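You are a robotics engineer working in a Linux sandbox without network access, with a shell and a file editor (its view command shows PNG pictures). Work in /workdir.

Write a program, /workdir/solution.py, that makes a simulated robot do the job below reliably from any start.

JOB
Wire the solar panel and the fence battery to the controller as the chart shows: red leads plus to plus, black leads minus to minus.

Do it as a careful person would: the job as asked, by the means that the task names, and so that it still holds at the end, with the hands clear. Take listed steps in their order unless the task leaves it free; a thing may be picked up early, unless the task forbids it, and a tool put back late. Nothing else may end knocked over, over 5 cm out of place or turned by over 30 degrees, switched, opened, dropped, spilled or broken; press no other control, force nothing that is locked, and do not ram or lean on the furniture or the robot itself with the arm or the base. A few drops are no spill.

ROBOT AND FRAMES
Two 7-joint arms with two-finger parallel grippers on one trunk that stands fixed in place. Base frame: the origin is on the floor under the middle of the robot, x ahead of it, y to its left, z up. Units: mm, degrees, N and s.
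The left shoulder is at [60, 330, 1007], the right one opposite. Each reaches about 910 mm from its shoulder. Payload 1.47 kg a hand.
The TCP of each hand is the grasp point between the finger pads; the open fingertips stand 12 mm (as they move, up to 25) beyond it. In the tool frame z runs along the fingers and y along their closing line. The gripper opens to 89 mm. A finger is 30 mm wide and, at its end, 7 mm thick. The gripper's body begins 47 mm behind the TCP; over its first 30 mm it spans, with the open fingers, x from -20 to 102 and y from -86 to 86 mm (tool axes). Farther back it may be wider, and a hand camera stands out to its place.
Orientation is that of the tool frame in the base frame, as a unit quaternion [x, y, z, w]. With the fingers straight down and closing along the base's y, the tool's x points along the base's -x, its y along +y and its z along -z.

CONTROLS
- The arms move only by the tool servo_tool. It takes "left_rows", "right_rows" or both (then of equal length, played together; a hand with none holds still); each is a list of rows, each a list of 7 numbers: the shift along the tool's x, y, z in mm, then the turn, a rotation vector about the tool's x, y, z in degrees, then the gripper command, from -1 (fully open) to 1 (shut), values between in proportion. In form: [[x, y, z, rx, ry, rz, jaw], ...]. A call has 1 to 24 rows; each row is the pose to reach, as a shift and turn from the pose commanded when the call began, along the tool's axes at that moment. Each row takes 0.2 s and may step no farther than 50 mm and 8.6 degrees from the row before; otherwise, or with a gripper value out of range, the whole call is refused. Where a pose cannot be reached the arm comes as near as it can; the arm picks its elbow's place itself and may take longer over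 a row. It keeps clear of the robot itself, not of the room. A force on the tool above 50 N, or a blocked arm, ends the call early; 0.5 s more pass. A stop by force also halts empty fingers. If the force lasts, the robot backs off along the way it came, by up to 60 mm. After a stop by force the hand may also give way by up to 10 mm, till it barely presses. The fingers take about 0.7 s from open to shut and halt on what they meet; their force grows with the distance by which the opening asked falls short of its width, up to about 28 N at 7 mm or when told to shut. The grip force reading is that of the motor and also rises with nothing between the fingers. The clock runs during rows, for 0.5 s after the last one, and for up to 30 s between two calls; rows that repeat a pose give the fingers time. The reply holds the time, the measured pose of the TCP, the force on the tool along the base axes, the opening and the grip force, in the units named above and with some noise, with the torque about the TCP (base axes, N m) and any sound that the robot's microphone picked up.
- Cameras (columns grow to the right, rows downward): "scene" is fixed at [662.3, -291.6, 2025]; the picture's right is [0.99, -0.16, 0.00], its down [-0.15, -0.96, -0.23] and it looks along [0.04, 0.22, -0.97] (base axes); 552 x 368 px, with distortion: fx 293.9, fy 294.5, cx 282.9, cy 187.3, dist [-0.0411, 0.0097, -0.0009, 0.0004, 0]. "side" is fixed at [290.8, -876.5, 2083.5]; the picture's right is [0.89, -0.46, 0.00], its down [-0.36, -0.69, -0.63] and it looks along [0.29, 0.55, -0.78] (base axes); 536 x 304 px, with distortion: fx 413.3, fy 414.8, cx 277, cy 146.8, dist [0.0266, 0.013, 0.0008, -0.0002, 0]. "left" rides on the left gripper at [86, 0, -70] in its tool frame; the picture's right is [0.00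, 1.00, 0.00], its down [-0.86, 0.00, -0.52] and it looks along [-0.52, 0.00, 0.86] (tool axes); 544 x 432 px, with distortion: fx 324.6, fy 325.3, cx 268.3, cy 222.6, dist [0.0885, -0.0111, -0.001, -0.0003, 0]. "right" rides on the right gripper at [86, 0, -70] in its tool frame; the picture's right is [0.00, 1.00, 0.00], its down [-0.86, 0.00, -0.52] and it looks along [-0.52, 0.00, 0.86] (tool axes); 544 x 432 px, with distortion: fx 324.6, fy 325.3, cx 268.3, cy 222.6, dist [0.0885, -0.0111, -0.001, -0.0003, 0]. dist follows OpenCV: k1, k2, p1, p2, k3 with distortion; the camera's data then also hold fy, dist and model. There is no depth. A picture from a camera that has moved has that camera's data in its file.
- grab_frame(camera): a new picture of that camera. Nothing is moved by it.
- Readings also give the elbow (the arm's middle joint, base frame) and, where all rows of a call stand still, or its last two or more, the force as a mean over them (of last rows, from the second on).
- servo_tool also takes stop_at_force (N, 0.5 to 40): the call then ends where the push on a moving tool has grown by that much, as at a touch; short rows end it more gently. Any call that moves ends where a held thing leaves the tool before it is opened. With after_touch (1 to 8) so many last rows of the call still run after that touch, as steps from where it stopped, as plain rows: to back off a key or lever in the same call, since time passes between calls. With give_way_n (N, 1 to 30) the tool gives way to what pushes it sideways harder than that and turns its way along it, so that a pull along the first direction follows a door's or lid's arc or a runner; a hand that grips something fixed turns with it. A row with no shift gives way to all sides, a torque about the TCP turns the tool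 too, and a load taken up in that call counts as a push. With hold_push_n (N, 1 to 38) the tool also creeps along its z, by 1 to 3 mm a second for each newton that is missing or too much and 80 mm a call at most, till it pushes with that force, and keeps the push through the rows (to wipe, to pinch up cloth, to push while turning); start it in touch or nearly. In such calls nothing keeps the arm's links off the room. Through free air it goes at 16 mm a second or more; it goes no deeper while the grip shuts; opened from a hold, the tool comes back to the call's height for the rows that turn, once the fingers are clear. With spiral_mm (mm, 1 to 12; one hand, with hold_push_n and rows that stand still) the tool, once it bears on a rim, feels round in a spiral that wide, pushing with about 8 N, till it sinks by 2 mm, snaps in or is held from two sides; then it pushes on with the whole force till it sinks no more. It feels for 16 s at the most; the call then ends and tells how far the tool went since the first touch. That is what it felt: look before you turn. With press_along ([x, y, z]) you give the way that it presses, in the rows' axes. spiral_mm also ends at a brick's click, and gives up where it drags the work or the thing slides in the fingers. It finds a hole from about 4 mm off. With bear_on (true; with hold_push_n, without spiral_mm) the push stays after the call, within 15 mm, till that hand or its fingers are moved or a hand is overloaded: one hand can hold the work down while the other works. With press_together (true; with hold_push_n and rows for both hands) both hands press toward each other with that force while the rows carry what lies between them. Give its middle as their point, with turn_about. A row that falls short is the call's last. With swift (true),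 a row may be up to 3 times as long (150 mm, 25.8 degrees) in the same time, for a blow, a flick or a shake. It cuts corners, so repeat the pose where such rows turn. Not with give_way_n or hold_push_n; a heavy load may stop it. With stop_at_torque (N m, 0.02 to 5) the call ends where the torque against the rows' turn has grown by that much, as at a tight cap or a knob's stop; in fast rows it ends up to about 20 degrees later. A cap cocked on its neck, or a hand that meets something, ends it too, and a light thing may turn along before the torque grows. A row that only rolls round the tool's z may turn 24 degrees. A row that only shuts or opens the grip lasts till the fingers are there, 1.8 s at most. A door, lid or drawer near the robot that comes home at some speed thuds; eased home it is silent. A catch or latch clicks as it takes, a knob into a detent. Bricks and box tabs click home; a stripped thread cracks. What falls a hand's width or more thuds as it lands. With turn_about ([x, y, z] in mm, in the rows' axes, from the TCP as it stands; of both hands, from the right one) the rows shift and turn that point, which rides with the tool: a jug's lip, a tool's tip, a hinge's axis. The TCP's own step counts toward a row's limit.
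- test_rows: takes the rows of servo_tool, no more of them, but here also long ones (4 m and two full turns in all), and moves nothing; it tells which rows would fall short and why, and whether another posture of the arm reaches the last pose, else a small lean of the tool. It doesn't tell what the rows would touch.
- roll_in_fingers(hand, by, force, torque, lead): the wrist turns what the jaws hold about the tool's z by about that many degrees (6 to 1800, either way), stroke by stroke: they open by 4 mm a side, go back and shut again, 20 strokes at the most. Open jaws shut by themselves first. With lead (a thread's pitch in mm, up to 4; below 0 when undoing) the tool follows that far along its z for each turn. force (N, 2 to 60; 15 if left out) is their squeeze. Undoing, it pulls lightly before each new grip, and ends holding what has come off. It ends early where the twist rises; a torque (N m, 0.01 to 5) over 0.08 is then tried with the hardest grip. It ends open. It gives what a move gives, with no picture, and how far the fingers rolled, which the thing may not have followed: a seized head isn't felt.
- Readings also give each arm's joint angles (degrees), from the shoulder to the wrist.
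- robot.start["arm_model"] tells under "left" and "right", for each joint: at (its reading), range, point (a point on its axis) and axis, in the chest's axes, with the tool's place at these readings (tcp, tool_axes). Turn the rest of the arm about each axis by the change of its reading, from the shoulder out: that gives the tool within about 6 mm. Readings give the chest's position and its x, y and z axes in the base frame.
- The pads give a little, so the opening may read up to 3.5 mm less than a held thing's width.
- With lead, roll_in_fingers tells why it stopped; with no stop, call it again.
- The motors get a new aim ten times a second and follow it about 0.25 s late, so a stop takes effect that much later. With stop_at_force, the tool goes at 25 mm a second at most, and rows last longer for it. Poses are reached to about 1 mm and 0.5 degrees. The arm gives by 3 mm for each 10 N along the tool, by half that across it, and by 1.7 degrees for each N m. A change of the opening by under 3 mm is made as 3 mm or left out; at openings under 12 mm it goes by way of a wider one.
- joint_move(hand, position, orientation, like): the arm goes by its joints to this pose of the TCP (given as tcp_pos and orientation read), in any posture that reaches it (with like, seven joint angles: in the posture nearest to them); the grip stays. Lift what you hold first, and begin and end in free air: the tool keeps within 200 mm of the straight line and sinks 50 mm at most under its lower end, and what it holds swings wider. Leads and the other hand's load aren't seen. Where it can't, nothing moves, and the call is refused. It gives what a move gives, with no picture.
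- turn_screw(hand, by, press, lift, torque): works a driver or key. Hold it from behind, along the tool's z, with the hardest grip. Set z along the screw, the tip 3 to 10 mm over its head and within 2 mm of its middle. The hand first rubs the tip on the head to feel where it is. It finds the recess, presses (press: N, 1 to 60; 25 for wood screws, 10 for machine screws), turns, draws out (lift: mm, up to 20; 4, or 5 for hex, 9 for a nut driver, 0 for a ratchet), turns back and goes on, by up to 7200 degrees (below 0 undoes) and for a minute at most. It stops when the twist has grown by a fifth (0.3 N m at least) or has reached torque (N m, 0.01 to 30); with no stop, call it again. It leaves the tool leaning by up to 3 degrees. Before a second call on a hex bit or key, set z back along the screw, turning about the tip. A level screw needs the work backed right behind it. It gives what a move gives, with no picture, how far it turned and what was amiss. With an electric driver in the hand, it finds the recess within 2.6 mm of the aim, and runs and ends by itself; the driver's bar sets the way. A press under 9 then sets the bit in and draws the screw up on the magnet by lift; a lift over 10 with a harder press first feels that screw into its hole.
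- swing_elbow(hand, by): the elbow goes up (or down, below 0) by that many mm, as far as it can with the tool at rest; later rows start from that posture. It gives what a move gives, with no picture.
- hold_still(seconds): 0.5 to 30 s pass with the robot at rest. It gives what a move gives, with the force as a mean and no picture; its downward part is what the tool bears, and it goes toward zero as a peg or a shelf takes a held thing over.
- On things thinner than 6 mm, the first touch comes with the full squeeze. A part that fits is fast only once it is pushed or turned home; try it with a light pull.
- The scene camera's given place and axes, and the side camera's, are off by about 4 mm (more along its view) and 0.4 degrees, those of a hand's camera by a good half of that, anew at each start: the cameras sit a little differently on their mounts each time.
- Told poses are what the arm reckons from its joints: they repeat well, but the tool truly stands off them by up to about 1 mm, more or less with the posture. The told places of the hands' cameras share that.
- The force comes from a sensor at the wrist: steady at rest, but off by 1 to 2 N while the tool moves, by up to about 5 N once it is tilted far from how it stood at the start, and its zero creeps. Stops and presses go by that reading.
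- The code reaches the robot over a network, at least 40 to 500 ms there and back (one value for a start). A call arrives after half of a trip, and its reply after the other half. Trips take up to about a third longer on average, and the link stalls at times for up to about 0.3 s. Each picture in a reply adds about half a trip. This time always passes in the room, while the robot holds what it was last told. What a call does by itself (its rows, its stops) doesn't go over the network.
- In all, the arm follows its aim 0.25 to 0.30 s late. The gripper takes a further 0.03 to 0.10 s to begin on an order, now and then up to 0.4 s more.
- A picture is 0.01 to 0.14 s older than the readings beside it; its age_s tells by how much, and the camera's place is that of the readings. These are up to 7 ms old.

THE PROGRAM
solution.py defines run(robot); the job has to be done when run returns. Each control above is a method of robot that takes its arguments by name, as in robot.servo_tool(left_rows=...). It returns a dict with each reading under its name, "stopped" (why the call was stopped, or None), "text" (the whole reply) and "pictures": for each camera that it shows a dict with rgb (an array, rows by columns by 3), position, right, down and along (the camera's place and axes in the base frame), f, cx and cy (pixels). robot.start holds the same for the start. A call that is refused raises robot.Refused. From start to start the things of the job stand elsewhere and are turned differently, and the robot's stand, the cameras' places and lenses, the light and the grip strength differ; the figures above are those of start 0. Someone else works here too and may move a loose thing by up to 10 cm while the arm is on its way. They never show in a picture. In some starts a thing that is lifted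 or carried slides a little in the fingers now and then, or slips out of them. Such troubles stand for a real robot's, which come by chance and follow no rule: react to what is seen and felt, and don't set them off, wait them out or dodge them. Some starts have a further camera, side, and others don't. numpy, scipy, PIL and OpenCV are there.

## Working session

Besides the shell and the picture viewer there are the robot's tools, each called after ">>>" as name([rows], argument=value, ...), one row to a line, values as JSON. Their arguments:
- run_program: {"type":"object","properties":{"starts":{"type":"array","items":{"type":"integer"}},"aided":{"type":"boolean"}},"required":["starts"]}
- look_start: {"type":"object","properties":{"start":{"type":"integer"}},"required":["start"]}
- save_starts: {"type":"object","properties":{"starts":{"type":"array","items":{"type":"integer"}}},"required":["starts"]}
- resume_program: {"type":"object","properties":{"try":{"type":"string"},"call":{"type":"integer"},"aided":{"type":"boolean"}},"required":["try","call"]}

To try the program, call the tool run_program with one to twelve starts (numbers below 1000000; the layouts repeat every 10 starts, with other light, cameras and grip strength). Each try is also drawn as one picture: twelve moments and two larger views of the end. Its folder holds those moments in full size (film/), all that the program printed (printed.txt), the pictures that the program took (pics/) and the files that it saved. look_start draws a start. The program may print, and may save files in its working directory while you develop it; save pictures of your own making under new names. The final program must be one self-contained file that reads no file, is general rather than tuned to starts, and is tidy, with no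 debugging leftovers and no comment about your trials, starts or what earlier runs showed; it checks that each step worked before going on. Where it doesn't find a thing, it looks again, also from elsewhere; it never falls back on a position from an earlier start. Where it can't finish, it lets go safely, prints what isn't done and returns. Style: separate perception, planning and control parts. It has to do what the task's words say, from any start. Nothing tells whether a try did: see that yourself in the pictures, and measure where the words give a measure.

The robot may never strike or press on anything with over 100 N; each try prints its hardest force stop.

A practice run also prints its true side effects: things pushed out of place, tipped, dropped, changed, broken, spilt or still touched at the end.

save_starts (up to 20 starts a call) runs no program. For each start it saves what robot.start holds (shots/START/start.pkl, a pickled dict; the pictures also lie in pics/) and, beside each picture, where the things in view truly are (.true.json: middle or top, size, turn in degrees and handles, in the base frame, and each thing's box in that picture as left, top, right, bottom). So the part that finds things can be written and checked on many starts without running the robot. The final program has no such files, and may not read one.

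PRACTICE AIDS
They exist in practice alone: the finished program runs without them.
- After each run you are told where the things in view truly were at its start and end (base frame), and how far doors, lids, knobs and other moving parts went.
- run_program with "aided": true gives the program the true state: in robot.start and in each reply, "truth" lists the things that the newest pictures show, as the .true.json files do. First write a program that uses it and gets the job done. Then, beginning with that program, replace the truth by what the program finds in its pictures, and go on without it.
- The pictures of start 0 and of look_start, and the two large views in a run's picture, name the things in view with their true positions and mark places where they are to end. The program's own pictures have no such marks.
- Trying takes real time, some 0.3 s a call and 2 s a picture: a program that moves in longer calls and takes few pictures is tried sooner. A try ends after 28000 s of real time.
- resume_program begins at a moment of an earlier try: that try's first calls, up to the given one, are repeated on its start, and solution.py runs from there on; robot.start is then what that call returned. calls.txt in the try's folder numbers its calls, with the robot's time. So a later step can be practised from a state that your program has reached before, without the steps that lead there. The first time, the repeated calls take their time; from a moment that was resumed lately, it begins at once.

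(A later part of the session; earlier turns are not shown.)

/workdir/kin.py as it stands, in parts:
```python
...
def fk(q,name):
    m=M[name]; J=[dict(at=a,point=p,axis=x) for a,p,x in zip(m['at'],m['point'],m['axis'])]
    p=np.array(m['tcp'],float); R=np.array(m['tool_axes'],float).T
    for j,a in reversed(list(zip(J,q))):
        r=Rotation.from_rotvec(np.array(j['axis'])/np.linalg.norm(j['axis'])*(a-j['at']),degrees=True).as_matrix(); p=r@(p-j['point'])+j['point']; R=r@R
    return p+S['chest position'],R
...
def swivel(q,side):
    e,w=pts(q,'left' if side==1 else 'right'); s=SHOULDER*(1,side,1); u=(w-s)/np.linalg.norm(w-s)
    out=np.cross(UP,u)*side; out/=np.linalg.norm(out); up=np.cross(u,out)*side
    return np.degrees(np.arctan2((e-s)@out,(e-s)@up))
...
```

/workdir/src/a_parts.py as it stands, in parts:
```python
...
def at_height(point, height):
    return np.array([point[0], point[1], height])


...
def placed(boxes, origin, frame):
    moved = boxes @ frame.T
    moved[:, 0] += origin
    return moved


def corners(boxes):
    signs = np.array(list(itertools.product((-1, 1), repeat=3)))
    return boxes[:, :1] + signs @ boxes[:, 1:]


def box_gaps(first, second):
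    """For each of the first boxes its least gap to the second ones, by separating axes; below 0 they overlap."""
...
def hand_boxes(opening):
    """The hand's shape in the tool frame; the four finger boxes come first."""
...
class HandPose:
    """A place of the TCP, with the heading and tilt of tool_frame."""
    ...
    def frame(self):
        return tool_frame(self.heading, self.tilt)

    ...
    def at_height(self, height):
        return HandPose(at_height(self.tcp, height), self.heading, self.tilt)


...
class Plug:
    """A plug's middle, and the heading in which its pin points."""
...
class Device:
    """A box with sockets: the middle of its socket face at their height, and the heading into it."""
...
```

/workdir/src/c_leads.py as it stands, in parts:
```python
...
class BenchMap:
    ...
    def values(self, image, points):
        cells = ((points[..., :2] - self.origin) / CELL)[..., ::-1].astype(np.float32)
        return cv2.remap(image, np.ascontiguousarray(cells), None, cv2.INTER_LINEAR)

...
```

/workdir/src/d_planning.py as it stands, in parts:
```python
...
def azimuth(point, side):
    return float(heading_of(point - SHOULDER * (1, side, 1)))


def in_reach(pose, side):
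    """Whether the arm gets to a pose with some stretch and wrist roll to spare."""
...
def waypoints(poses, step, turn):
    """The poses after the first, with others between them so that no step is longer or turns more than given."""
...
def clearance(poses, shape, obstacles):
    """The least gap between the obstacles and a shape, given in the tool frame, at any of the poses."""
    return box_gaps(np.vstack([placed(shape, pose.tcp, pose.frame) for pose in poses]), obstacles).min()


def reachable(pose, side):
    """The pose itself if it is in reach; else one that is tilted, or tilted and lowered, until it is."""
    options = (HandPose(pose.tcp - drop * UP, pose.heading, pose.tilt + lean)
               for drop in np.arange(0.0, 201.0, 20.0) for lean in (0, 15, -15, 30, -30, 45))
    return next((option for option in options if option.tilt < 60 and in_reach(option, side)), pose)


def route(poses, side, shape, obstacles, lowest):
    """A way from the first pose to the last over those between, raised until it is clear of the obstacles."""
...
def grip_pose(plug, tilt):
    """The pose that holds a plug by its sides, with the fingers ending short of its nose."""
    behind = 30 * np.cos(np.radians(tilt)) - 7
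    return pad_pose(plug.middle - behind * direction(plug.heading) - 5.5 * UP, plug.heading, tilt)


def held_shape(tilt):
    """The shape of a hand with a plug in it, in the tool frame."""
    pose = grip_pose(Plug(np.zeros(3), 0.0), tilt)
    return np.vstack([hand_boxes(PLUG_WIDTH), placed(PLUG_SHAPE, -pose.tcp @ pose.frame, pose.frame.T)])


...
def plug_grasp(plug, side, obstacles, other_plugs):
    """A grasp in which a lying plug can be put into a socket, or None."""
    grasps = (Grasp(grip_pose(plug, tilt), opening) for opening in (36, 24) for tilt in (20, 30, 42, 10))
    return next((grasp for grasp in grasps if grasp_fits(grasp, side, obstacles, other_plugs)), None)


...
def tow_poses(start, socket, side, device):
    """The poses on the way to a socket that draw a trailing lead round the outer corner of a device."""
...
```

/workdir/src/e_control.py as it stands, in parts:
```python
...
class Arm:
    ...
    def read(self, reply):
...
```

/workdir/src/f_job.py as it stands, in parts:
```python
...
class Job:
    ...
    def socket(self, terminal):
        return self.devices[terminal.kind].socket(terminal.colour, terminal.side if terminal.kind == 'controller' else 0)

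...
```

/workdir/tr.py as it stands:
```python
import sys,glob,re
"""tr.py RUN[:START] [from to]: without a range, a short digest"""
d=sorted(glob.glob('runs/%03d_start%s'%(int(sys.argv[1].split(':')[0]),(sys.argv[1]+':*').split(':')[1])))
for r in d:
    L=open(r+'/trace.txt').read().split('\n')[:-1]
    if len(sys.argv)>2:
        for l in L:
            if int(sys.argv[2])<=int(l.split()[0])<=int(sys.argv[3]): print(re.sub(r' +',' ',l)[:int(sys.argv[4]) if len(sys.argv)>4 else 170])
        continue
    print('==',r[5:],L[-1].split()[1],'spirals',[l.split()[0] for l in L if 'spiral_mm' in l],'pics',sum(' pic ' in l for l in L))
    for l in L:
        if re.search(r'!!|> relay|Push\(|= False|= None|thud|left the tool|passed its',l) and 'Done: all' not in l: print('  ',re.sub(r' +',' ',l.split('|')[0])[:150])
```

```bash
cd /workdir && python tr.py 18:2 18 75 420 | grep -v '^ *[0-9]* *[0-9]*s \. ' ; echo; python tr.py 18:0 14 60 520 | grep -E 'SHORT|!!|>'
```

```text
 19 30s pic 8 find_leads H([ 552. -350. 1017.] -0 33) q [-100 57 115 133 -73 59 45]
 21 33s pic 9 find_leads H([ 693. -351. 1016.] -0 33) q [-71 53 93 105 -75 57 40]
 21 33s find_leads = {red:L(P([ 888.7 -190.4 749. ] -38 s1.20) P([ 853.9 -230.4 749. ] -38 s1.20) s2.05), black:L(P([ 753.1 -419.4 749. ] 42 s0.93) P([ 787.1 -460.6 749. ] 38 s0.92) s1.77)} | r[708, 582, 747]/-23 r[687, 532, 747]/-23 b[648, 369, 747]/36 b[679, 325, 747]/36 r[890, -188, 747]/-38 r[855, -229, 747]/-38 b[764, -425, 747]/37 b[797, -468, 747]/37 BAT[624, -88, 793]/20
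 21 33s > relay red {red:L(P([ 888.7 -190.4 749. ] -38 s1.20) P([ 853.9 -230.4 749. ] -38 s1.20) s2.05), black:L(P([ 753.1 -419.4 749. ] 42 s0.93) P([ 787.1 -460.6 749. ] 38 s0.92) s1.77)} 0
 21 33s cord_grasp = [G(H([ 790. -189. 772.] -23 20) 26), 38] 
 21 33s laying_place = [ 737.1 -353.5 742. ] 
 21 33s > take G(H([ 790. -189. 772.] -23 20) 26) 742.0
 26 48s take = -2.6 
 32 84s pic 10 find_battery H([ 469. -145. 928.] 20 58) q [ -87 57 105 158 -133 44 94]
 32 84s tracked_battery = battery([ 579.8 -105.2 780. ] 20.2) | r[708, 582, 747]/-23 r[687, 532, 747]/-23 b[648, 369, 747]/36 b[679, 325, 747]/36 r[694, -301, 747]/-12 r[621, -381, 749]/-22~79 b[764, -425, 747]/37 b[797, -468, 747]/37 BAT[624, -88, 793]/20
 32 84s battery_pushes = [Push(-90 -0.15 90), Push(0 -0.15 80)] 
 34 87s pic 11 find_leads H([ 553. -349. 1017.] 0 33) q [-102 54 115 133 -71 55 44]
 34 87s find_leads = {red:L(P([ 692.5 -301.6 749. ] -14 s0.98) P([ 621.3 -380.8 749. ] -23 s0.77) s1.71), black:L(P([ 753.5 -419. 749. ] 41 s0.95) P([ 787.5 -460.2 749. ] 37 s0.94) s1.79)} | r[708, 582, 747]/-23 r[687, 532, 747]/-23 b[648, 369, 747]/36 b[679, 325, 747]/36 r[694, -301, 747]/-12 r[621, -381, 749]/-22~79 b[764, -425, 747]/37 b[797, -468, 747]/37 BAT[624, -88, 793]/20
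 37 99s SHORT at H([631. -68. 830.] -82 14) q [ -3. 55. 52. 76. -54. 79. 136.] goal [H([594. -1. 827.] -70 15), H([599. -9. 827.] -71 15), H([605. -18. 827.] -73 15), H([610. -27. 827.] -74 15), H([615. -36. 827.] -76 15), H([619. -45. 827.] -77 15), H([624. -55. 827.] -79 15), H([628. -64. 827.] -80 15), H([632. -73. 827.] -82 15), H([636. -83. 827.] -83 15)] ["right joints allow a turn about the tool's z of: [40.0,
 38 100s SHORT at H([633. -67. 829.] -83 15) q [ -1. 56. 50. 73. -54. 81. 136.] goal [H([629. -54. 830.] -82 14)] ["right joints allow a turn about the tool's z of: [40.0, -310.0]"]
 41 106s pic 12 find_battery H([ 480. -195. 927.] 7 58) q [ -14 -19 34 149 -157 11 172]
 41 106s tracked_battery = battery([ 597.5 -167.3 780. ] 8.2) | r[708, 582, 747]/-23 r[687, 532, 747]/-23 b[648, 369, 747]/36 b[679, 325, 747]/36 r[694, -301, 747]/-12 r[621, -381, 749]/-22~79 b[764, -425, 747]/37 b[797, -468, 747]/37 BAT[644, -160, 793]/8
 41 106s battery_pushes = [Push(-90 0.15 20), Push(0 -0.15 70)] 
 43 108s pic 13 find_leads H([ 553. -349. 1017.] 0 33) q [-114 -14 97 106 -148 -42 149]
 43 108s find_leads = {red:L(P([ 692.9 -300.8 749. ] -12 s0.98) P([ 621.7 -380.8 749. ] -22 s0.76) s1.70), black:L(P([ 787.5 -460.6 749. ] 38 s0.98) P([ 753.9 -419.4 749. ] 41 s0.92) s1.78)} | r[708, 582, 747]/-23 r[687, 532, 747]/-23 b[648, 369, 747]/36 b[679, 325, 747]/36 r[694, -301, 747]/-12 r[621, -381, 749]/-22~79 b[764, -425, 747]/37 b[797, -468, 747]/37 BAT[644, -160, 793]/8
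 44 113s SHORT at H([ 581. -240. 970.] -31 26) q [-124. -88. 59. 91. -90. -95. 175.] goal [H([ 553. -349. 1017.] 0 33), H([631. -53. 892.] -82 15), H([631. -53. 892.] -82 15)] ['right hand out of reach, approached as far as the arm can: row 6 (row 6: joint 6, 7 at its end (1 is at the shoulder); short by 14.0 mm and 4.0 degrees)', "right joints allow a turn about the tool's z of: [0.0, -350.0]"]
 44 113s !! Setback at the controller's battery plus socket: the arm fell short of its goal
 44 113s > recover
 44 113s > check_sockets -1
 48 120s pic 14 find_battery H([ 480. -185. 927.] 8 58) q [ -91 56 108 160 -129 52 100]
 48 120s tracked_battery = battery([ 597.2 -167.1 780. ] 8.0) | r[708, 582, 747]/-23 r[687, 532, 747]/-23 b[648, 369, 747]/36 b[679, 325, 747]/36 r[694, -301, 747]/-12 r[621, -381, 749]/-22~79 b[764, -425, 747]/37 b[797, -468, 747]/37 BAT[644, -160, 793]/8
 48 120s battery_pushes = [Push(-90 0.15 20), Push(0 -0.15 70)] 
 50 123s pic 15 find_leads H([ 554. -349. 1017.] 0 33) q [-100 58 115 133 -74 59 46]
 50 123s find_leads = {red:L(P([ 692.1 -301.2 749. ] -12 s0.98) P([ 620.5 -380.8 749. ] -23 s0.76) s1.71), black:L(P([ 786.7 -461. 749. ] 38 s0.93) P([ 753.5 -419. 749. ] 41 s0.91) s1.76)} | r[708, 582, 747]/-23 r[687, 532, 747]/-23 b[648, 369, 747]/36 b[679, 325, 747]/36 r[694, -301, 747]/-12 r[621, -381, 749]/-22~79 b[764, -425, 747]/37 b[797, -468, 747]/37 BAT[644, -160, 793]/8
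 53 133s SHORT at H([625. -73. 829.] -79 13) q [ -8. 56. 57. 79. -58. 80. 135.] goal [H([633. -68. 827.] -82 15), H([632. -78. 827.] -80 15), H([631. -89. 827.] -79 15)] ["right joints allow a turn about the tool's z of: [40.0, -310.0]"]
 54 134s SHORT at H([627. -72. 828.] -79 14) q [ -6. 57. 56. 77. -58. 81. 135.] goal [H([622. -59. 829.] -79 13)] ["right joints allow a turn about the tool's z of: [40.0, -310.0]"]
 57 139s pic 16 find_battery H([ 485. -212. 929.] 11 58) q [-104 44 112 158 -134 33 106]
 57 139s tracked_battery = battery([ 595.7 -174.5 780. ] 11.2) | r[708, 582, 747]/-23 r[687, 532, 747]/-23 b[648, 369, 747]/36 b[679, 325, 747]/36 r[694, -301, 747]/-12 r[621, -381, 749]/-22~79 b[764, -425, 747]/37 b[797, -468, 747]/37 BAT[642, -165, 793]/11
 57 139s battery_pushes = [Push(-90 -0.45 10), Push(0 -0.15 80)] 
 59 142s pic 17 find_leads H([ 553. -349. 1016.] 0 33) q [-111 42 117 135 -60 44 39]
 59 142s find_leads = {red:L(P([ 692.1 -300.8 749. ] -12 s0.99) P([ 621.7 -381.2 749. ] -23 s0.76) s1.72), black:L(P([ 785.1 -461.8 749. ] 40 s0.96) P([ 753.1 -419.4 749. ] 42 s0.95) s1.79)} | r[708, 582, 747]/-23 r[687, 532, 747]/-23 b[648, 369, 747]/36 b[679, 325, 747]/36 r[694, -301, 747]/-12 r[621, -381, 749]/-22~79 b[764, -425, 747]/37 b[797, -468, 747]/37 BAT[642, -165, 793]/11
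 62 152s SHORT at H([631. -71. 827.] -82 14) q [-120. -54. 131. 77. 27. 68. 96.] goal [H([626. -74. 827.] -79 15), H([634. -82. 827.] -83 15)] ["right joints allow a turn about the tool's z of: [90.0, -290.0]"]
 63 152s SHORT at H([633. -69. 828.] -83 15) q [-119. -55. 130. 76. 27. 68. 97.] goal [H([629. -57. 827.] -82 14)] ["right joints allow a turn about the tool's z of: [90.0, -290.0]"]
 66 158s pic 18 find_battery H([ 480. -193. 928.] 7 58) q [-62 -42 74 167 -30 -42 60]
 66 158s tracked_battery = battery([ 596.2 -174.6 780. ] 11.1) | r[708, 582, 747]/-23 r[687, 532, 747]/-23 b[648, 369, 747]/36 b[679, 325, 747]/36 r[694, -301, 747]/-12 r[621, -381, 749]/-22~79 b[764, -425, 747]/37 b[797, -468, 747]/37 BAT[642, -165, 793]/11
 66 158s battery_pushes = [Push(-90 -0.45 10), Push(0 -0.15 80)] 
 68 161s pic 19 find_leads H([ 552. -350. 1016.] -0 33) q [-112 -21 89 108 -136 -46 140]
 68 161s find_leads = {red:L(P([ 692.5 -300.8 749. ] -12 s0.98) P([ 621.7 -381.2 749. ] -23 s0.76) s1.69), black:L(P([ 787.1 -460.6 749. ] 40 s0.99) P([ 753.5 -419.4 749. ] 42 s0.92) s1.80)} | r[708, 582, 747]/-23 r[687, 532, 747]/-23 b[648, 369, 747]/36 b[679, 325, 747]/36 r[694, -301, 747]/-12 r[621, -381, 749]/-22~79 b[764, -425, 747]/37 b[797, -468, 747]/37 BAT[642, -165, 793]/11
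 69 164s SHORT at H([ 579. -237. 965.] -31 26) q [-124. -88. 59. 91. -91. -95. 176.] goal [H([ 552. -350. 1016.] -0 33), H([624. -59. 892.] -79 15), H([624. -59. 892.] -79 15)] ['right hand out of reach, approached as far as the arm can: row 6 (row 6: joint 6, 7 at its end (1 is at the shoulder); short by 9.0 mm and 2.0 degrees)', "right joints allow a turn about the tool's z of: [0.0, -350.0]"]
 69 164s !! Setback at the controller's battery plus socket: the arm fell short of its goal
 69 164s > recover
 69 164s > check_sockets -1
 73 171s pic 20 find_battery H([ 479. -197. 929.] 11 58) q [ -95 60 106 161 -131 48 93]
 73 171s tracked_battery = battery([ 595.5 -174.3 780. ] 11.1) | r[708, 582, 747]/-23 r[687, 532, 747]/-23 b[648, 369, 747]/36 b[679, 325, 747]/36 r[694, -301, 747]/-12 r[621, -381, 749]/-22~79 b[764, -425, 747]/37 b[797, -468, 747]/37 BAT[642, -165, 793]/11
 73 171s battery_pushes = [Push(-90 -0.45 10), Push(0 -0.15 80)] 
 75 173s pic 21 find_leads H([ 553. -350. 1016.] -0 33) q [-101 57 115 134 -74 58 46]
 75 173s find_leads = {red:L(P([ 692.1 -300.8 749. ] -12 s1.00) P([ 621.3 -380.8 749. ] -23 s0.76) s1.71), black:L(P([ 787.1 -460.6 749. ] 38 s0.94) P([ 753.1 -419. 749. ] 42 s0.92) s1.77)} | r[708, 582, 747]/-23 r[687, 532, 747]/-23 b[648, 369, 747]/36 b[679, 325, 747]/36 r[694, -301, 747]/-12 r[621, -381, 749]/-22~79 b[764, -425, 747]/37 b[797, -468, 747]/37 BAT[642, -165, 793]/11

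 22 47s SHORT at H([649. -92. 829.] -67 13) q [-10. 57. 58. 78. -61. 77. 122.] goal [H([620. -17. 827.] -68 15), H([624. -26. 827.] -68 15), H([627. -35. 827.] -68 15), H([631. -45. 827.] -68 15), H([635. -54. 827.] -68 15), H([639. -63. 827.] -68 15), H([642. -72. 827.] -68 15), H([646. -82. 827.] -68 15), H([650. -91. 827.] -68 15), H([ 654. -100. 827.] -68 15), H([ 657. -110. 827.] -68 15)] ["right joints allow a turn about the tool's z of: [60.0, -300.0]"]
 23 48s SHORT at H([650. -92. 828.] -68 14) q [ -9. 57. 57. 78. -61. 78. 122.] goal [H([644. -79. 829.] -67 13)] ["right joints allow a turn about the tool's z of: [60.0, -300.0]"]
 29 61s SHORT at H([ 591. -236. 963.] -29 26) q [-126. -88. 60. 88. -89. -94. 175.] goal [H([ 554. -352. 1018.] -0 33), H([645. -78. 892.] -68 15), H([645. -78. 892.] -68 15)] ['right hand out of reach, approached as far as the arm can: row 6 (row 6: joint 6, 7 at its end (1 is at the shoulder); short by 9.0 mm and 2.0 degrees)', "right joints allow a turn about the tool's z of: [0.0, -350.0]"]
 29 61s !! Setback at the controller's battery plus socket: the arm fell short of its goal
 29 61s > recover
 29 61s > check_sockets -1
 47 103s SHORT at H([655. -90. 826.] -69 13) q [-127. -50. 140. 79. 18. 60. 84.] goal [H([651. -92. 827.] -68 15), H([ 656. -100. 827.] -69 15), H([ 662. -109. 827.] -71 15)] ["right joints allow a turn about the tool's z of: [100.0, -270.0]"]
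 48 104s SHORT at H([655. -90. 826.] -70 14) q [-126. -51. 140. 78. 18. 61. 86.] goal [H([650. -77. 826.] -69 13)] ["right joints allow a turn about the tool's z of: [100.0, -270.0]"]
 56 121s SHORT at H([ 680. -273. 981.] -19 28) q [-142. -72. 77. 58. -96. -82. 175.] goal [H([ 693. -352. 1017.] -0 33), H([647. -78. 892.] -68 15), H([647. -78. 892.] -68 15)] ['right hand out of reach, approached as far as the arm can: row 5 (row 5: joint 7 at its end (1 is at the shoulder); short by 24.0 mm and 6.0 degrees)', "right joints allow a turn about the tool's z of: [0.0, -360.0]"]
 56 121s !! Setback at the controller's battery plus socket: the arm fell short of its goal
 56 121s > recover
 56 121s > check_sockets -1
 57 122s SHORT at H([ 679. -274. 987.] -19 28) q [-144. -76. 69. 57. -88. -87. 176.] goal [H([ 680. -273. 1002.] -19 28)] ['right hand out of reach, approached as far as the arm can: row 1 (row 1: joint 7 at its end (1 is at the shoulder); short by 16.0 mm and 0.0 degrees)', "right joints allow a turn about the tool's z of: [0.0, -350.0]"]
```

```bash
cd /workdir && python tr.py 18:2 34 42 200; ls runs/018_start2; sed -n 34,42p runs/018_start2/calls.txt | cut -c1-600; cat kin.py
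```

```text
 34 87s pic 11 find_leads H([ 553. -349. 1017.] 0 33) q [-102 54 115 133 -71 55 44]
 34 87s find_leads = {red:L(P([ 692.5 -301.6 749. ] -14 s0.98) P([ 621.3 -380.8 749. ] -23 s0.77) s1.71), black:L(P([ 753.5 -419. 749. ] 41 s0.95) P([ 787.5 -460.2 749. ] 37 s0.94) s1.79)} | r[708, 58
 37 99s . [630.8 -67.7 829.7] f [ 0.7 18.5 -1.6] w 50.5 
 37 99s SHORT at H([631. -68. 830.] -82 14) q [ -3. 55. 52. 76. -54. 79. 136.] goal [H([594. -1. 827.] -70 15), H([599. -9. 827.] -71 15), H([605. -18. 827.] -73 15), H([610. -27. 827.] -74 15), H([61
 38 100s SHORT at H([633. -67. 829.] -83 15) q [ -1. 56. 50. 73. -54. 81. 136.] goal [H([629. -54. 830.] -82 14)] ["right joints allow a turn about the tool's z of: [40.0, -310.0]"]
 41 106s pic 12 find_battery H([ 480. -195. 927.] 7 58) q [ -14 -19 34 149 -157 11 172]
 41 106s tracked_battery = battery([ 597.5 -167.3 780. ] 8.2) | r[708, 582, 747]/-23 r[687, 532, 747]/-23 b[648, 369, 747]/36 b[679, 325, 747]/36 r[694, -301, 747]/-12 r[621, -381, 749]/-22~79 b[764, 
 41 106s battery_pushes = [Push(-90 0.15 20), Push(0 -0.15 70)] 
calls.txt
film
film.png
log.pkl
pics
printed.txt
solution.py
trace.txt
34 86.8 s grab_frame
35 91.4 s servo_tool
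36 94.5 s servo_tool
37 99.3 s servo_tool
38 100.3 s servo_tool
39 101.5 s servo_tool
40 106.0 s servo_tool
41 106.0 s grab_frame
42 108.5 s servo_tool
import pickle
for f in 'a_parts b_perception c_leads d_planning'.split(): exec(open('src/%s.py'%f).read())
from scipy.optimize import least_squares
S=pickle.load(open('shots/0/start.pkl','rb')); M=S['arm_model']
def fk(q,name):
    m=M[name]; J=[dict(at=a,point=p,axis=x) for a,p,x in zip(m['at'],m['point'],m['axis'])]
    p=np.array(m['tcp'],float); R=np.array(m['tool_axes'],float).T
    for j,a in reversed(list(zip(J,q))):
        r=Rotation.from_rotvec(np.array(j['axis'])/np.linalg.norm(j['axis'])*(a-j['at']),degrees=True).as_matrix(); p=r@(p-j['point'])+j['point']; R=r@R
    return p+S['chest position'],R
def ik(pose,side,q3=0):
    name='left' if side==1 else 'right'; az=azimuth(pose.tcp,side)
    def full(x): return np.insert(x,2,q3)
    def res(x):
        p,R=fk(full(x),name); return np.r_[p-pose.tcp,200*Rotation.from_matrix(R.T@pose.frame).as_rotvec()]
    r=least_squares(res,[-side*az,10,110,0,40,side*(pose.heading-az)]); return full(r.x).round().astype(int),round(float(np.linalg.norm(r.fun)))
if __name__=='__main__':
    for t,h,tl in [((553,-352,1016),0,33),((500,-166,926),22,58),((500,-166,926),22,48),((606,-157,928),0,58),((606,-157,928),0,48),((510,-230,930),10,50),((530,-50,930),20,50),((625,12,814),0,42),((625,-35,814),0,42),((650,-140,814),0,42),((620,-200,814),0,42),((620,-200,814),-20,42),((620,-200,814),15,42),((660,-200,800),0,20),((640,-330,815),35,42),((640,-330,815),35,20),((640,10,815),35,42),((640,10,815),35,20),((860,-400,771),18,42),((612,-210,771),-54,20),((650,-90,825),-68,15),((560,-10,900),0,48),((560,-160,900),0,48),((600,-330,771),0,42),((600,-330,771),0,30)]:
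        print(t,h,tl,*ik(HandPose(np.array(t,float),h,tl),-1))
def pts(q,name):
    m=M[name]; out=[]
    for k in (3,5):
        p=np.array(m['point'][k],float)
        for i in reversed(range(k)):
            r=Rotation.from_rotvec(np.array(m['axis'][i])*(q[i]-m['at'][i]),degrees=True).as_matrix(); p=r@(p-m['point'][i])+m['point'][i]
        out.append(p+S['chest position'])
    return out
def swivel(q,side):
    e,w=pts(q,'left' if side==1 else 'right'); s=SHOULDER*(1,side,1); u=(w-s)/np.linalg.norm(w-s)
    out=np.cross(UP,u)*side; out/=np.linalg.norm(out); up=np.cross(u,out)*side
    return np.degrees(np.arctan2((e-s)@out,(e-s)@up))
def iks(pose,side,psi,seed=None):
    name='left' if side==1 else 'right'; az=azimuth(pose.tcp,side)
    def res(q):
        p,R=fk(q,name); return np.r_[p-pose.tcp,200*Rotation.from_matrix(R.T@pose.frame).as_rotvec(),2*(swivel(q,side)-psi)]
    r=least_squares(res,seed if seed is not None else [-side*az-psi,psi,psi,110,-psi,60,side*(pose.heading-az)]); return r.x,round(float(np.linalg.norm(r.fun)))
```

View /workdir/runs/018_start2/film.png

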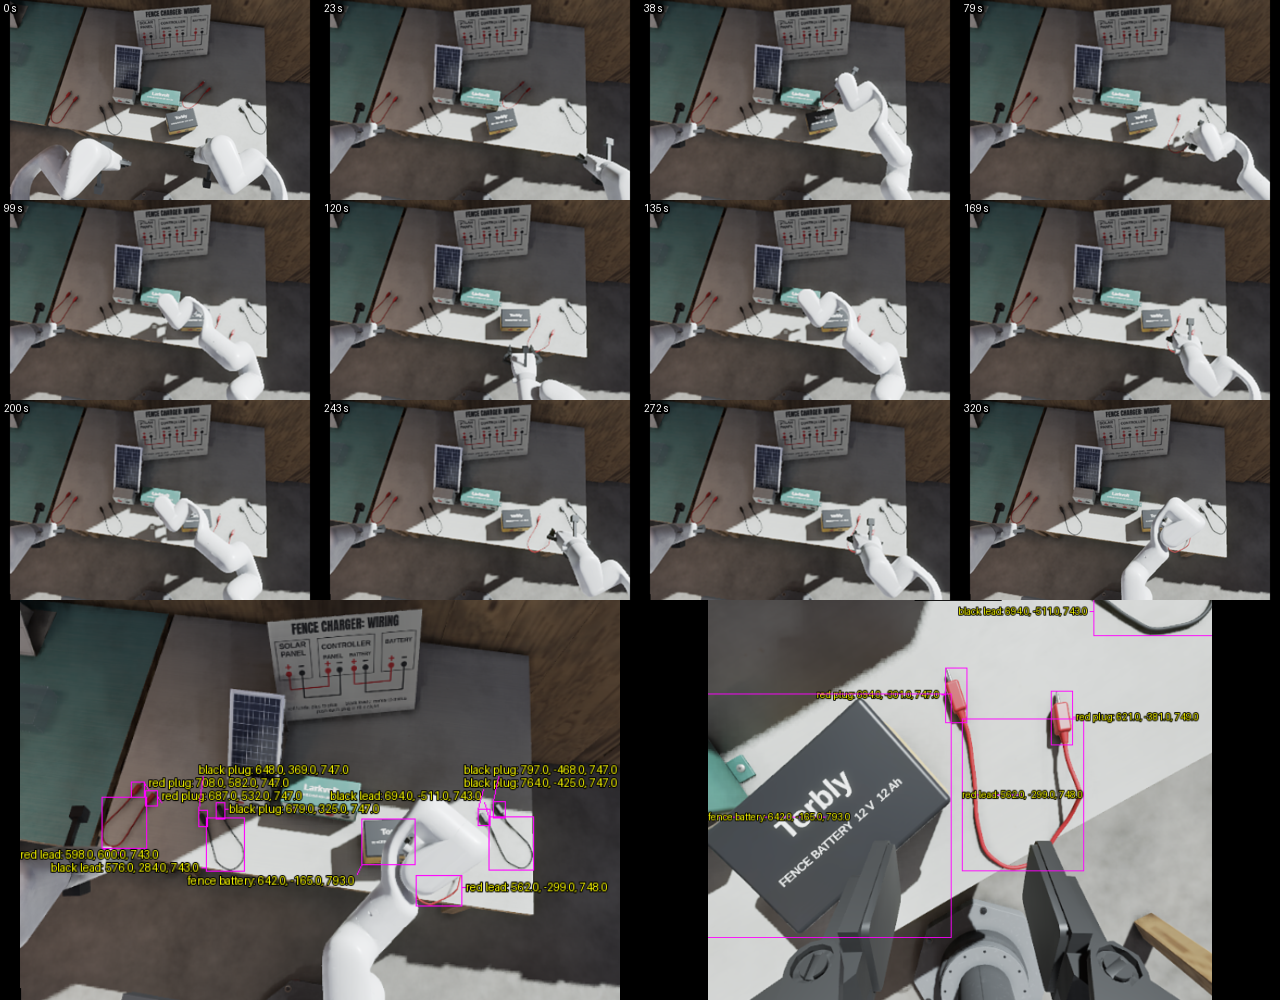

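```bash
cd /workdir && ls runs; for r in runs/01[0-6]*; do [ -f $r/trace.txt ] && echo $r && grep -A7 -E 'battery_pushes = \[Push' $r/trace.txt | grep -E 'battery_pushes|tracked_batt| \. |SHORT' | cut -c1-150 | head -14; done; python tr.py 18:0 14 60 130 | grep -E 'battery_pushes|tracked_batt| \. '
```

```text
002_start1
003_start1
004_start4
005_start1
006_start2
006_start3
009_start1047
009_start11
009_start15
009_start19
009_start20
009_start24
009_start26
009_start28
009_start32
009_start500053
009_start500056
009_start8
010_start1
011_start9
012_start9
013_start9
014_start9
015_start0
015_start1
015_start2
015_start5
016_start0
017_start2
018_start0
018_start2
runs/013_start9
runs/014_start9
runs/015_start0
  17    31s    battery_pushes = [Push(-90 0.00 100), Push(0 -0.45 40)] 
  22    48s       . [652.  -93.6 825.6] f [-4.8 15.2  0.1] w 50.0 
  26    56s    battery_pushes = [Push(-90 -0.15 10), Push(0 -0.45 40)] 
  32    73s    battery_pushes = [Push(-90 -0.15 10), Push(0 -0.45 40)] 
  37    87s       . [654.1 -93.2 824.9] f [-3.8  8.1  0. ] w 50.0 
  41    94s    battery_pushes = [Push(-90 -0.15 10), Push(0 -0.45 40)] 
  47   109s    battery_pushes = [Push(-90 0.00 20), Push(0 -0.45 30)] 
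  52   122s       . [652.9 -94.1 826.3] f [-8.6 16.   2.4] w 50.3 
  56   129s    battery_pushes = [Push(-90 -0.15 10), Push(0 -0.45 40)] 
  62   145s    battery_pushes = [Push(-90 -0.15 10), Push(0 -0.45 40)] 
  69   163s       . [654.3 -93.5 824.3] f [-5.2  8.8  0.3] w 50.0 
  73   170s    battery_pushes = [Push(-90 -0.15 10), Push(0 -0.45 40)] 
  78   184s       . [653.9 -93.8 825.2] f [-4.4  7.6  0.4] w 50.0 
  82   191s    battery_pushes = [Push(-90 -0.15 10), Push(0 -0.45 40)] 
runs/015_start1
runs/015_start2
  17    26s    battery_pushes = [Push(-90 -0.15 90), Push(0 -0.15 80)] 
  35    81s    battery_pushes = [Push(-90 -0.15 90), Push(0 -0.15 80)] 
  43    99s    battery_pushes = [Push(-90 -0.30 80), Push(0 0.00 90)] 
  61   154s    battery_pushes = [Push(-90 0.00 110), Push(0 -0.30 60)] 
  77   194s    battery_pushes = [Push(-90 0.00 110), Push(0 -0.30 60)] 
  93   234s    battery_pushes = [Push(-90 -0.30 80), Push(0 0.00 90)] 
 109   274s    battery_pushes = [Push(-90 -0.15 90), Push(0 -0.15 80)] 
 122   303s    battery_pushes = [Push(-90 -0.15 90), Push(0 -0.15 80)] 
 138   344s    battery_pushes = [Push(-90 0.00 110), Push(0 -0.30 60)] 
 154   384s    battery_pushes = [Push(-90 -0.15 90), Push(0 -0.15 80)] 
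 170   424s    battery_pushes = [Push(-90 -0.30 80), Push(0 0.00 90)] 
 186   467s    battery_pushes = [Push(-90 -0.30 80), Push(0 0.00 90)] 
 202   506s    battery_pushes = [Push(-90 -0.15 90), Push(0 -0.15 80)] 
 218   546s    battery_pushes = [Push(-90 -0.30 80), Push(0 0.00 90)] 
runs/015_start5
  17    32s    battery_pushes = [Push(0 0.30 80)] 
  24    55s       . [ 651.4 -167.1  785.4] f [-19.9   0.6   2.4] w 77.7 
runs/016_start0
 17 31s tracked_battery = battery([ 609.3 -121.6 780.5] 22.1) | r[646, 479, 747]/17 r[662, 427, 747]/17 b[670, 377, 747]/27 b[695,
 17 31s battery_pushes = [Push(-90 0.00 100), Push(0 -0.30 40)] 
 22 47s . [649.4 -92.2 828.8] f [-7.5 17.8 1. ] w 50.0 
 23 48s . [649.9 -91.7 828.4] f [-2.3 5.5 1.9] w 50.0 
 26 54s tracked_battery = battery([ 640.3 -196.7 780.5] 22.1) | r[646, 479, 747]/17 r[662, 427, 747]/17 b[670, 377, 747]/27 b[695,
 26 54s battery_pushes = [Push(-90 -0.15 20), Push(0 -0.45 30)] 
 33 69s tracked_battery = battery([ 640.5 -196.2 780.5] 22.1) | r[646, 479, 747]/17 r[662, 427, 747]/17 b[670, 377, 747]/27 b[695,
 33 69s battery_pushes = [Push(-90 -0.30 10), Push(0 -0.45 40)] 
 38 82s . [653.2 -89.5 826.9] f [-5.5 9. -0.2] w 50.0 
 42 89s tracked_battery = battery([ 640.2 -196.6 780.5] 22.1) | r[646, 479, 747]/17 r[662, 427, 747]/17 b[670, 377, 747]/27 b[695,
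 42 89s battery_pushes = [Push(-90 -0.15 20), Push(0 -0.45 30)] 
 47 103s . [654.9 -90.5 826.4] f [-7.8 16.9 -1. ] w 50.3 
 48 104s . [654.8 -89.6 826.5] f [-2.6 6.3 -0.6] w 50.3 
 51 110s tracked_battery = battery([ 641.1 -196.7 780.5] 21.6) | r[646, 479, 747]/17 r[662, 427, 747]/17 b[670, 377, 747]/27 b[695
 51 110s battery_pushes = [Push(-90 -0.15 10), Push(0 -0.45 40)] 
 60 129s tracked_battery = battery([ 640.8 -196.2 780.5] 21.5) | r[646, 479, 747]/17 r[662, 427, 747]/17 b[670, 377, 747]/27 b[695
 60 129s battery_pushes = [Push(-90 -0.15 10), Push(0 -0.45 40)] 
```

```bash
cd /workdir && cat > tk.py <<'E'
exec(open('kin.py').read().split("if __name__")[0]); exec('def pts'+open('kin.py').read().split("def pts")[1])
def jac(q,name):
    p0,R0=fk(q,name); J=np.zeros((6,7))
    for i in range(7):
        d=np.array(q,float); d[i]+=0.01; p,R=fk(d,name)
        J[:3,i]=(p-p0)/1000/np.radians(0.01); J[3:,i]=Rotation.from_matrix(R@R0.T).as_rotvec()/np.radians(0.01)
    return J,p0,R0
def follow(q,poses,name,W=np.ones(7)):
    q=np.array(q,float)
    for pose in waypoints(poses,8,2):
        for _ in range(2):
            J,p,R=jac(q,name); e=np.r_[(pose.tcp-p)/1000,Rotation.from_matrix(pose.frame@R.T).as_rotvec()]
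            Jw=J*W; q+=np.degrees(W*(Jw.T@np.linalg.solve(Jw@Jw.T+1e-5*np.eye(6),e)))
    return q
H=lambda x,y,z,h,t:HandPose(np.array([x,y,z],float),h,t)
if __name__=='__main__':
  for q0,path,q1 in [([-1,56,50,73,-54,81,136],[H(633,-67,829,-83,15),H(633,-67,892,-83,15),H(480,-195,927,7,58)],[-14,-19,34,149,-157,11,172]),
   ([-102,54,115,133,-71,55,44],[H(553,-349,1017,0,33),H(594,-1,892,-70,15),H(594,-1,827,-70,15),H(631,-68,830,-82,14)],[-3,55,52,76,-54,79,136]),
   ([-14,-19,34,149,-157,11,172],[H(480,-195,927,7,58),H(553,-349,1017,0,33)],[-114,-14,97,106,-148,-42,149]),
   ([-100,57,115,133,-73,59,45],[H(553,-349,1017,0,33),H(693,-351,1017,0,33)],[-71,53,93,105,-75,57,40]),
   ([-87,57,105,158,-133,44,94],[H(469,-145,928,20,58),H(553,-349,1017,0,33)],[-102,54,115,133,-71,55,44])]:
    q=follow(q0,path,'right'); print(np.round(q),q1,'swivel %.0f -> sim %.0f, real %.0f'%(swivel(q0,-1),swivel(q,-1),swivel(q1,-1)))
E
python tk.py
```

```text
[ -14.  -19.   34.  149. -158.   11.  173.] [-14, -19, 34, 149, -157, 11, 172] swivel 40 -> sim -11, real -11
[ -2.  55.  52.  74. -54.  80. 136.] [-3, 55, 52, 76, -54, 79, 136] swivel 58 -> sim 41, real 41
[ -33.    5.   32.  104. -182.  -39.  180.] [-114, -14, 97, 106, -148, -42, 149] swivel -11 -> sim 3, real -16
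[-71.  54.  93. 105. -75.  57.  40.] [-71, 53, 93, 105, -75, 57, 40] swivel 62 -> sim 60, real 59
[-102.   55.  115.  133.  -71.   56.   45.] [-102, 54, 115, 133, -71, 55, 44] swivel 56 -> sim 59, real 58
```

```bash
cd /workdir && cat > tk2.py <<'E'
exec(open('tk.py').read().split("if __name__")[0].replace('''.split("if __name__")[0]''','')) if False else None
src=open('tk.py').read(); exec(src[:src.rindex("if __name__")])
import sys
def like(pose,side):
    t=azimuth(pose.tcp,side); return np.array([-side*t-95,60,118,135,-70,70,side*(pose.heading-t)+50])
def near(pose,side,lk=None):
    name='left' if side==1 else 'right'; lk=like(pose,side) if lk is None else lk; q=lk.astype(float).copy()
    for k in range(60):
        J,p,R=jac(q,name); e=np.r_[(pose.tcp-p)/1000,Rotation.from_matrix(pose.frame@R.T).as_rotvec()]
        P=J.T@np.linalg.inv(J@J.T+1e-5*np.eye(6)); dq=np.degrees(P@e)+0.3*(np.eye(7)-P@J)@(lk-q)*(k<52)
        q+=dq*min(1,15/np.abs(dq).max())
    return q
def track(q,poses,name):
    q=np.array(q,float); out=[]
    for pose in waypoints(poses,15,4):
        for _ in range(2):
            J,p,R=jac(q,name); e=np.r_[(pose.tcp-p)/1000,Rotation.from_matrix(pose.frame@R.T).as_rotvec()]
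            q+=np.degrees(J.T@np.linalg.solve(J@J.T+1e-5*np.eye(6),e))
        out.append(q.copy())
    return np.array(out)
devs={'controller':Device('controller',np.array([700.,40,780]),0.),'panel':Device('panel',np.array([700.,243,780]),0.),'battery':Device('battery',np.array([700.,-200,780]),0.)}
obs=np.vstack([d.boxes for d in devs.values()])
if __name__=='__main__':
    print(M['right']['range'])
    print(np.round(near(H(553,-349,1017,0,33),-1)),np.round(near(H(530,-260,1012,0,33),-1)),np.round(near(H(450,-450,1050,-10,20),-1)))
    rng=np.random.default_rng(int(sys.argv[1])); n=0
    while n<25:
        side=rng.choice([1,-1]); name='left' if side==1 else 'right'
        plug=Plug(np.array([rng.uniform(545,890),side*rng.uniform(-50,600),749]),rng.uniform(-140,140))
        g=plug_grasp(plug,side,obs,[])
        if g is None: continue
        n+=1
        top=reachable(g.pose.at_height(742+190),side); q=near(top,side)
        kind=rng.choice(['controller','panel' if side==1 else 'battery']); s=devs[kind].socket(rng.choice(['red','black']),side if kind=='controller' else 0)
        way=route(tow_poses(g.pose,s,side,devs['panel' if side==1 else 'battery']),side,held_shape(g.pose.tilt),obs,742+75)
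        end=grip_pose(s.seated_plug,g.pose.tilt)
        Q=track(q,[top,g.pose,*way,end,end.at_height(932)],name)
        print(side,np.round(plug.middle[:2]),'%4d %2d'%(plug.heading,g.pose.tilt),kind[:4],'sw %3d..%3d'%(swivel(q,side),swivel(Q[-1],side)),'min',Q.min(0).round().astype(int),'max',Q.max(0).round().astype(int))
E
python tk2.py 0
```

```text
[[-175.0, 175.0], [-116.0, 118.0], [-175.0, 175.0], [-3.0, 181.0], [-175.0, 175.0], [-95.0, 178.0], [-175.0, 175.0]]
[-98.  62. 115. 133. -77.  64.  47.] [-89.  59. 118. 136. -78.  67.  61.] [-117.   65.  129.  132.  -58.   82.   37.]
-1 [ 826. -543.]   29 42 batt sw  97.. 94 min [ -97   89   84   57 -135   48  -39] max [-57 102 102 131 -73  80  71]
-1 [ 680. -529.]  -76 20 cont sw  68.. 77 min [ -84   64   75   82 -122   62  -14] max [-20  84  91 115 -80  92 106]
-1 [ 574. -491.]   80 20 cont sw  82.. 67 min [ -86   63   70   75 -114   56  -69] max [-11  85  97 115 -56  87  99]
-1 [ 565. -168.]  -97 20 batt sw  66.. 65 min [ -61   61   77   88 -123   52   52] max [-26  71  89 128 -68 107 163]
-1 [613.  -9.]   22 20 cont sw  70.. 70 min [ -30   66   75   83 -118   61   51] max [-20  75  90 113 -82  80  97]
1 [581. 359.]  119 20 cont sw  65.. 78 min [ -70   60   77   90 -125   60   11] max [-34  81  94 122 -67 106 164]
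-1 [ 888. -567.]  -11 42 batt sw  86.. 90 min [ -97   85   83   46 -133   40  -29] max [-43  97 101 131 -79  77  73]
-1 [ 717. -294.]   80 42 cont sw  98.. 74 min [ -87   71   78   75 -124   46  -66] max [-19 101 101 126 -57  79  94]
1 [596. 582.]  109 20 cont sw  66.. 77 min [ -88   62   75   87 -123   61  -19] max [-26  84  92 118 -77 100 133]
1 [625. 471.]  118 20 cont sw  68.. 79 min [ -80   64   76   78 -124   62   -4] max [-26  84  94 118 -75 107 149]
-1 [ 568. -174.]  -19 20 batt sw  58.. 61 min [ -60   54   74  101 -122   49   51] max [-47  66  96 128 -74  75  98]
-1 [623. -31.]  -59 20 batt sw  70.. 66 min [ -61   62   76   70 -124   53   52] max [ -3  77  89 128 -78 104 129]
-1 [ 687. -482.]   35 20 batt sw  82.. 75 min [ -83   69   81   90 -127   54  -19] max [-50  86  95 129 -69  78  81]
1 [595. 214.]  114 20 pane sw  70.. 66 min [ -68   62   78   78 -125   51   48] max [-26  75  90 129 -69 111 170]
-1 [ 688. -489.] -137 10 batt sw  80.. 83 min [ -76   72   78   60 -128   64   -8] max [-36  84  97 127 -72  97 153]
1 [572. 374.]  -63 20 pane sw  79.. 68 min [ -86   63   79  101 -124   48  -35] max [-48  82  99 128 -60  75  85]
-1 [ 589. -512.] -123 20 batt sw  66.. 79 min [ -84   62   76   86 -127   59   -9] max [-43  84  96 127 -72 105 151]
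-1 [ 803. -509.]  -70 30 batt sw  68.. 80 min [ -89   72   76   50 -129   53  -13] max [-31  88  98 130 -82  92  95]
1 [612. 292.]    6 20 cont sw  64.. 69 min [ -72   60   77   93 -121   53   17] max [-33  74  96 123 -78  77  94]
1 [567. 422.] -115 20 cont sw  81.. 63 min [ -79   59   73   90 -118   47  -95] max [-32  83  96 121 -53  97  96]
-1 [ 708. -543.]   74 20 batt sw  85.. 84 min [ -86   76   84   50 -130   61  -77] max [-49  92 100 130 -71  97  77]
-1 [ 623. -186.]  -23 20 cont sw  62.. 71 min [ -48   58   75   83 -119   57   29] max [-20  75  91 114 -79  81  97]
-1 [ 577. -204.] -119 20 batt sw  69.. 68 min [ -54   63   78   80 -123   57   56] max [-26  75  90 126 -67 111 176]
1 [741. 487.]    9 20 pane sw  76.. 78 min [ -83   72   79   85 -128   55  -10] max [-56  83  97 131 -81  79  75]
1 [589. 422.]  -61 20 pane sw  80.. 69 min [ -86   64   79  103 -125   47  -39] max [-54  83  98 130 -60  77  80]
```

```bash
cd /workdir && cat > tk3.py <<'E'
src=open('tk2.py').read(); exec(src[:src.rindex("if __name__")])
rng=np.random.default_rng(1); res=[]
def rnd(side):
    while True:
        p=HandPose(np.array([rng.uniform(450,850),side*rng.uniform(-60,560),742+rng.choice([185,185,270])]),rng.uniform(-100,100),rng.choice([15,20,33,42,58]))
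        if in_reach(p,side) and clearance([p],hand_boxes(89),obs)>20: return p
for n in range(60):
    side=rng.choice([1,-1]); name='left' if side==1 else 'right'; a,b=rnd(side),rnd(side); qa,qb=near(a,side),near(b,side)
    P=[fk(qa+(qb-qa)*k,name) for k in np.linspace(0,1,15)]
    boxes=np.vstack([placed(hand_boxes(89),p,R) for p,R in P])
    dev=max(np.linalg.norm(p-(a.tcp+(b.tcp-a.tcp)*k)) for (p,R),k in zip(P,np.linspace(0,1,15)))
    res.append((box_gaps(boxes,obs).min(),corners(boxes)[...,2].min()-742,dev,min(a.tcp[2],b.tcp[2])-min(p[2] for p,R in P),max(p[0] for p,R in P),side))
res=np.array(res); print(np.round(res[np.argsort(res[:,0])][:12])); print(res.min(0).round(),res.max(0).round())
E
python tk3.py
```

```text
[[  4.  89. 117.  76. 786.   1.]
 [ 13.  64. 114. 100. 660.  -1.]
 [ 16. 120.  46.  43. 726.  -1.]
 [ 23. 161.  30.   2. 765.   1.]
 [ 26.  86. 103.  77. 707.   1.]
 [ 26. 168.  76.   0. 798.   1.]
 [ 28. 110.  74.  48. 699.   1.]
 [ 28.  48. 160. 110. 673.  -1.]
 [ 34. 151.  72.   8. 795.   1.]
 [ 34. 169.   4.   0. 748.   1.]
 [ 46. 151. 127.  13. 763.  -1.]
 [ 49. 155.  58.  12. 734.  -1.]]
[  4.  48.   4.  -0. 515.  -1.] [196. 251. 160. 110. 816.   1.]
```

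```bash
cd /workdir && cat > tk3.py <<'E'
src=open('tk2.py').read(); exec(src[:src.rindex("if __name__")])
rng=np.random.default_rng(1); res=[]
def rnd(side):
    while True:
        p=HandPose(np.array([rng.uniform(450,850),side*rng.uniform(-60,560),742+rng.choice([150,185,270])]),rng.uniform(-100,100),rng.choice([15,20,33,42,58]))
        if in_reach(p,side) and clearance([p],hand_boxes(89),obs)>20: return p
for n in range(40):
    side=rng.choice([1,-1]); name='left' if side==1 else 'right'; a,b=rnd(side),rnd(side)
    qa=iks(a,side,rng.uniform(35,95),near(a,side))[0]; s0=swivel(qa,side)
    for k,c in enumerate(waypoints([a,b],220,45)):
        qb=near(c,side); ks=np.linspace(0,1,9); P=[fk(qa+(qb-qa)*k,name) for k in ks]
        d=np.array([p-(a.tcp+(c.tcp-a.tcp)*k) for (p,R),k in zip(P,ks)])
        res.append((np.linalg.norm(d,axis=1).max(),-d[:,2].min(),k,swivel(qa,side),swivel(qb,side),np.abs(qb-qa).max(),*c.tcp,c.heading,c.tilt)); a,qa=c,qb
res=np.array(res); np.set_printoptions(suppress=True,linewidth=150); print(np.round(res[np.argsort(-res[:,0])][:10])); print(res.min(0).round(),res.max(0).round(),np.median(res,axis=0).round(),len(res))
E
python tk3.py
```

```text
[[  68.   61.    0.   37.  101.   68.  653.  416.  927.  -62.   50.]
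 [  64.   18.    1.   88.  100.   84.  703.  322.  892.  -94.   42.]
 [  53.   49.    0.   82.   88.   88.  600.  166.  910.  -50.   50.]
 [  47.   20.    0.   64.   79.   45.  531.  103.  892.  -44.   42.]
 [  46.    0.    1.   70.   93.   75.  803.  -69.  892.   56.   33.]
 [  42.   19.    0.   50.   71.   52.  576.  359.  970.    2.   46.]
 [  36.   32.    0.   39.   78.   31.  616.  500.  892.  -20.   20.]
 [  33.   30.    1.   63.   87.   37.  477.  -10.  892.  -46.   58.]
 [  32.   12.    3.   95.  107.   47.  639.  110. 1012.  -99.   58.]
 [  30.   -0.    0.   83.   63.   38.  537.  -17.  892.   -9.   36.]]
[   1.   -0.    0.   36.   29.   12.  461. -440.  892.  -99.   15.] [  68.   61.    3.  101.  107.   92.  803.  558. 1012.   91.   58.] [ 11.   2.   1.  69.  70.  41. 600.  64. 927. -13.  33.] 96
```

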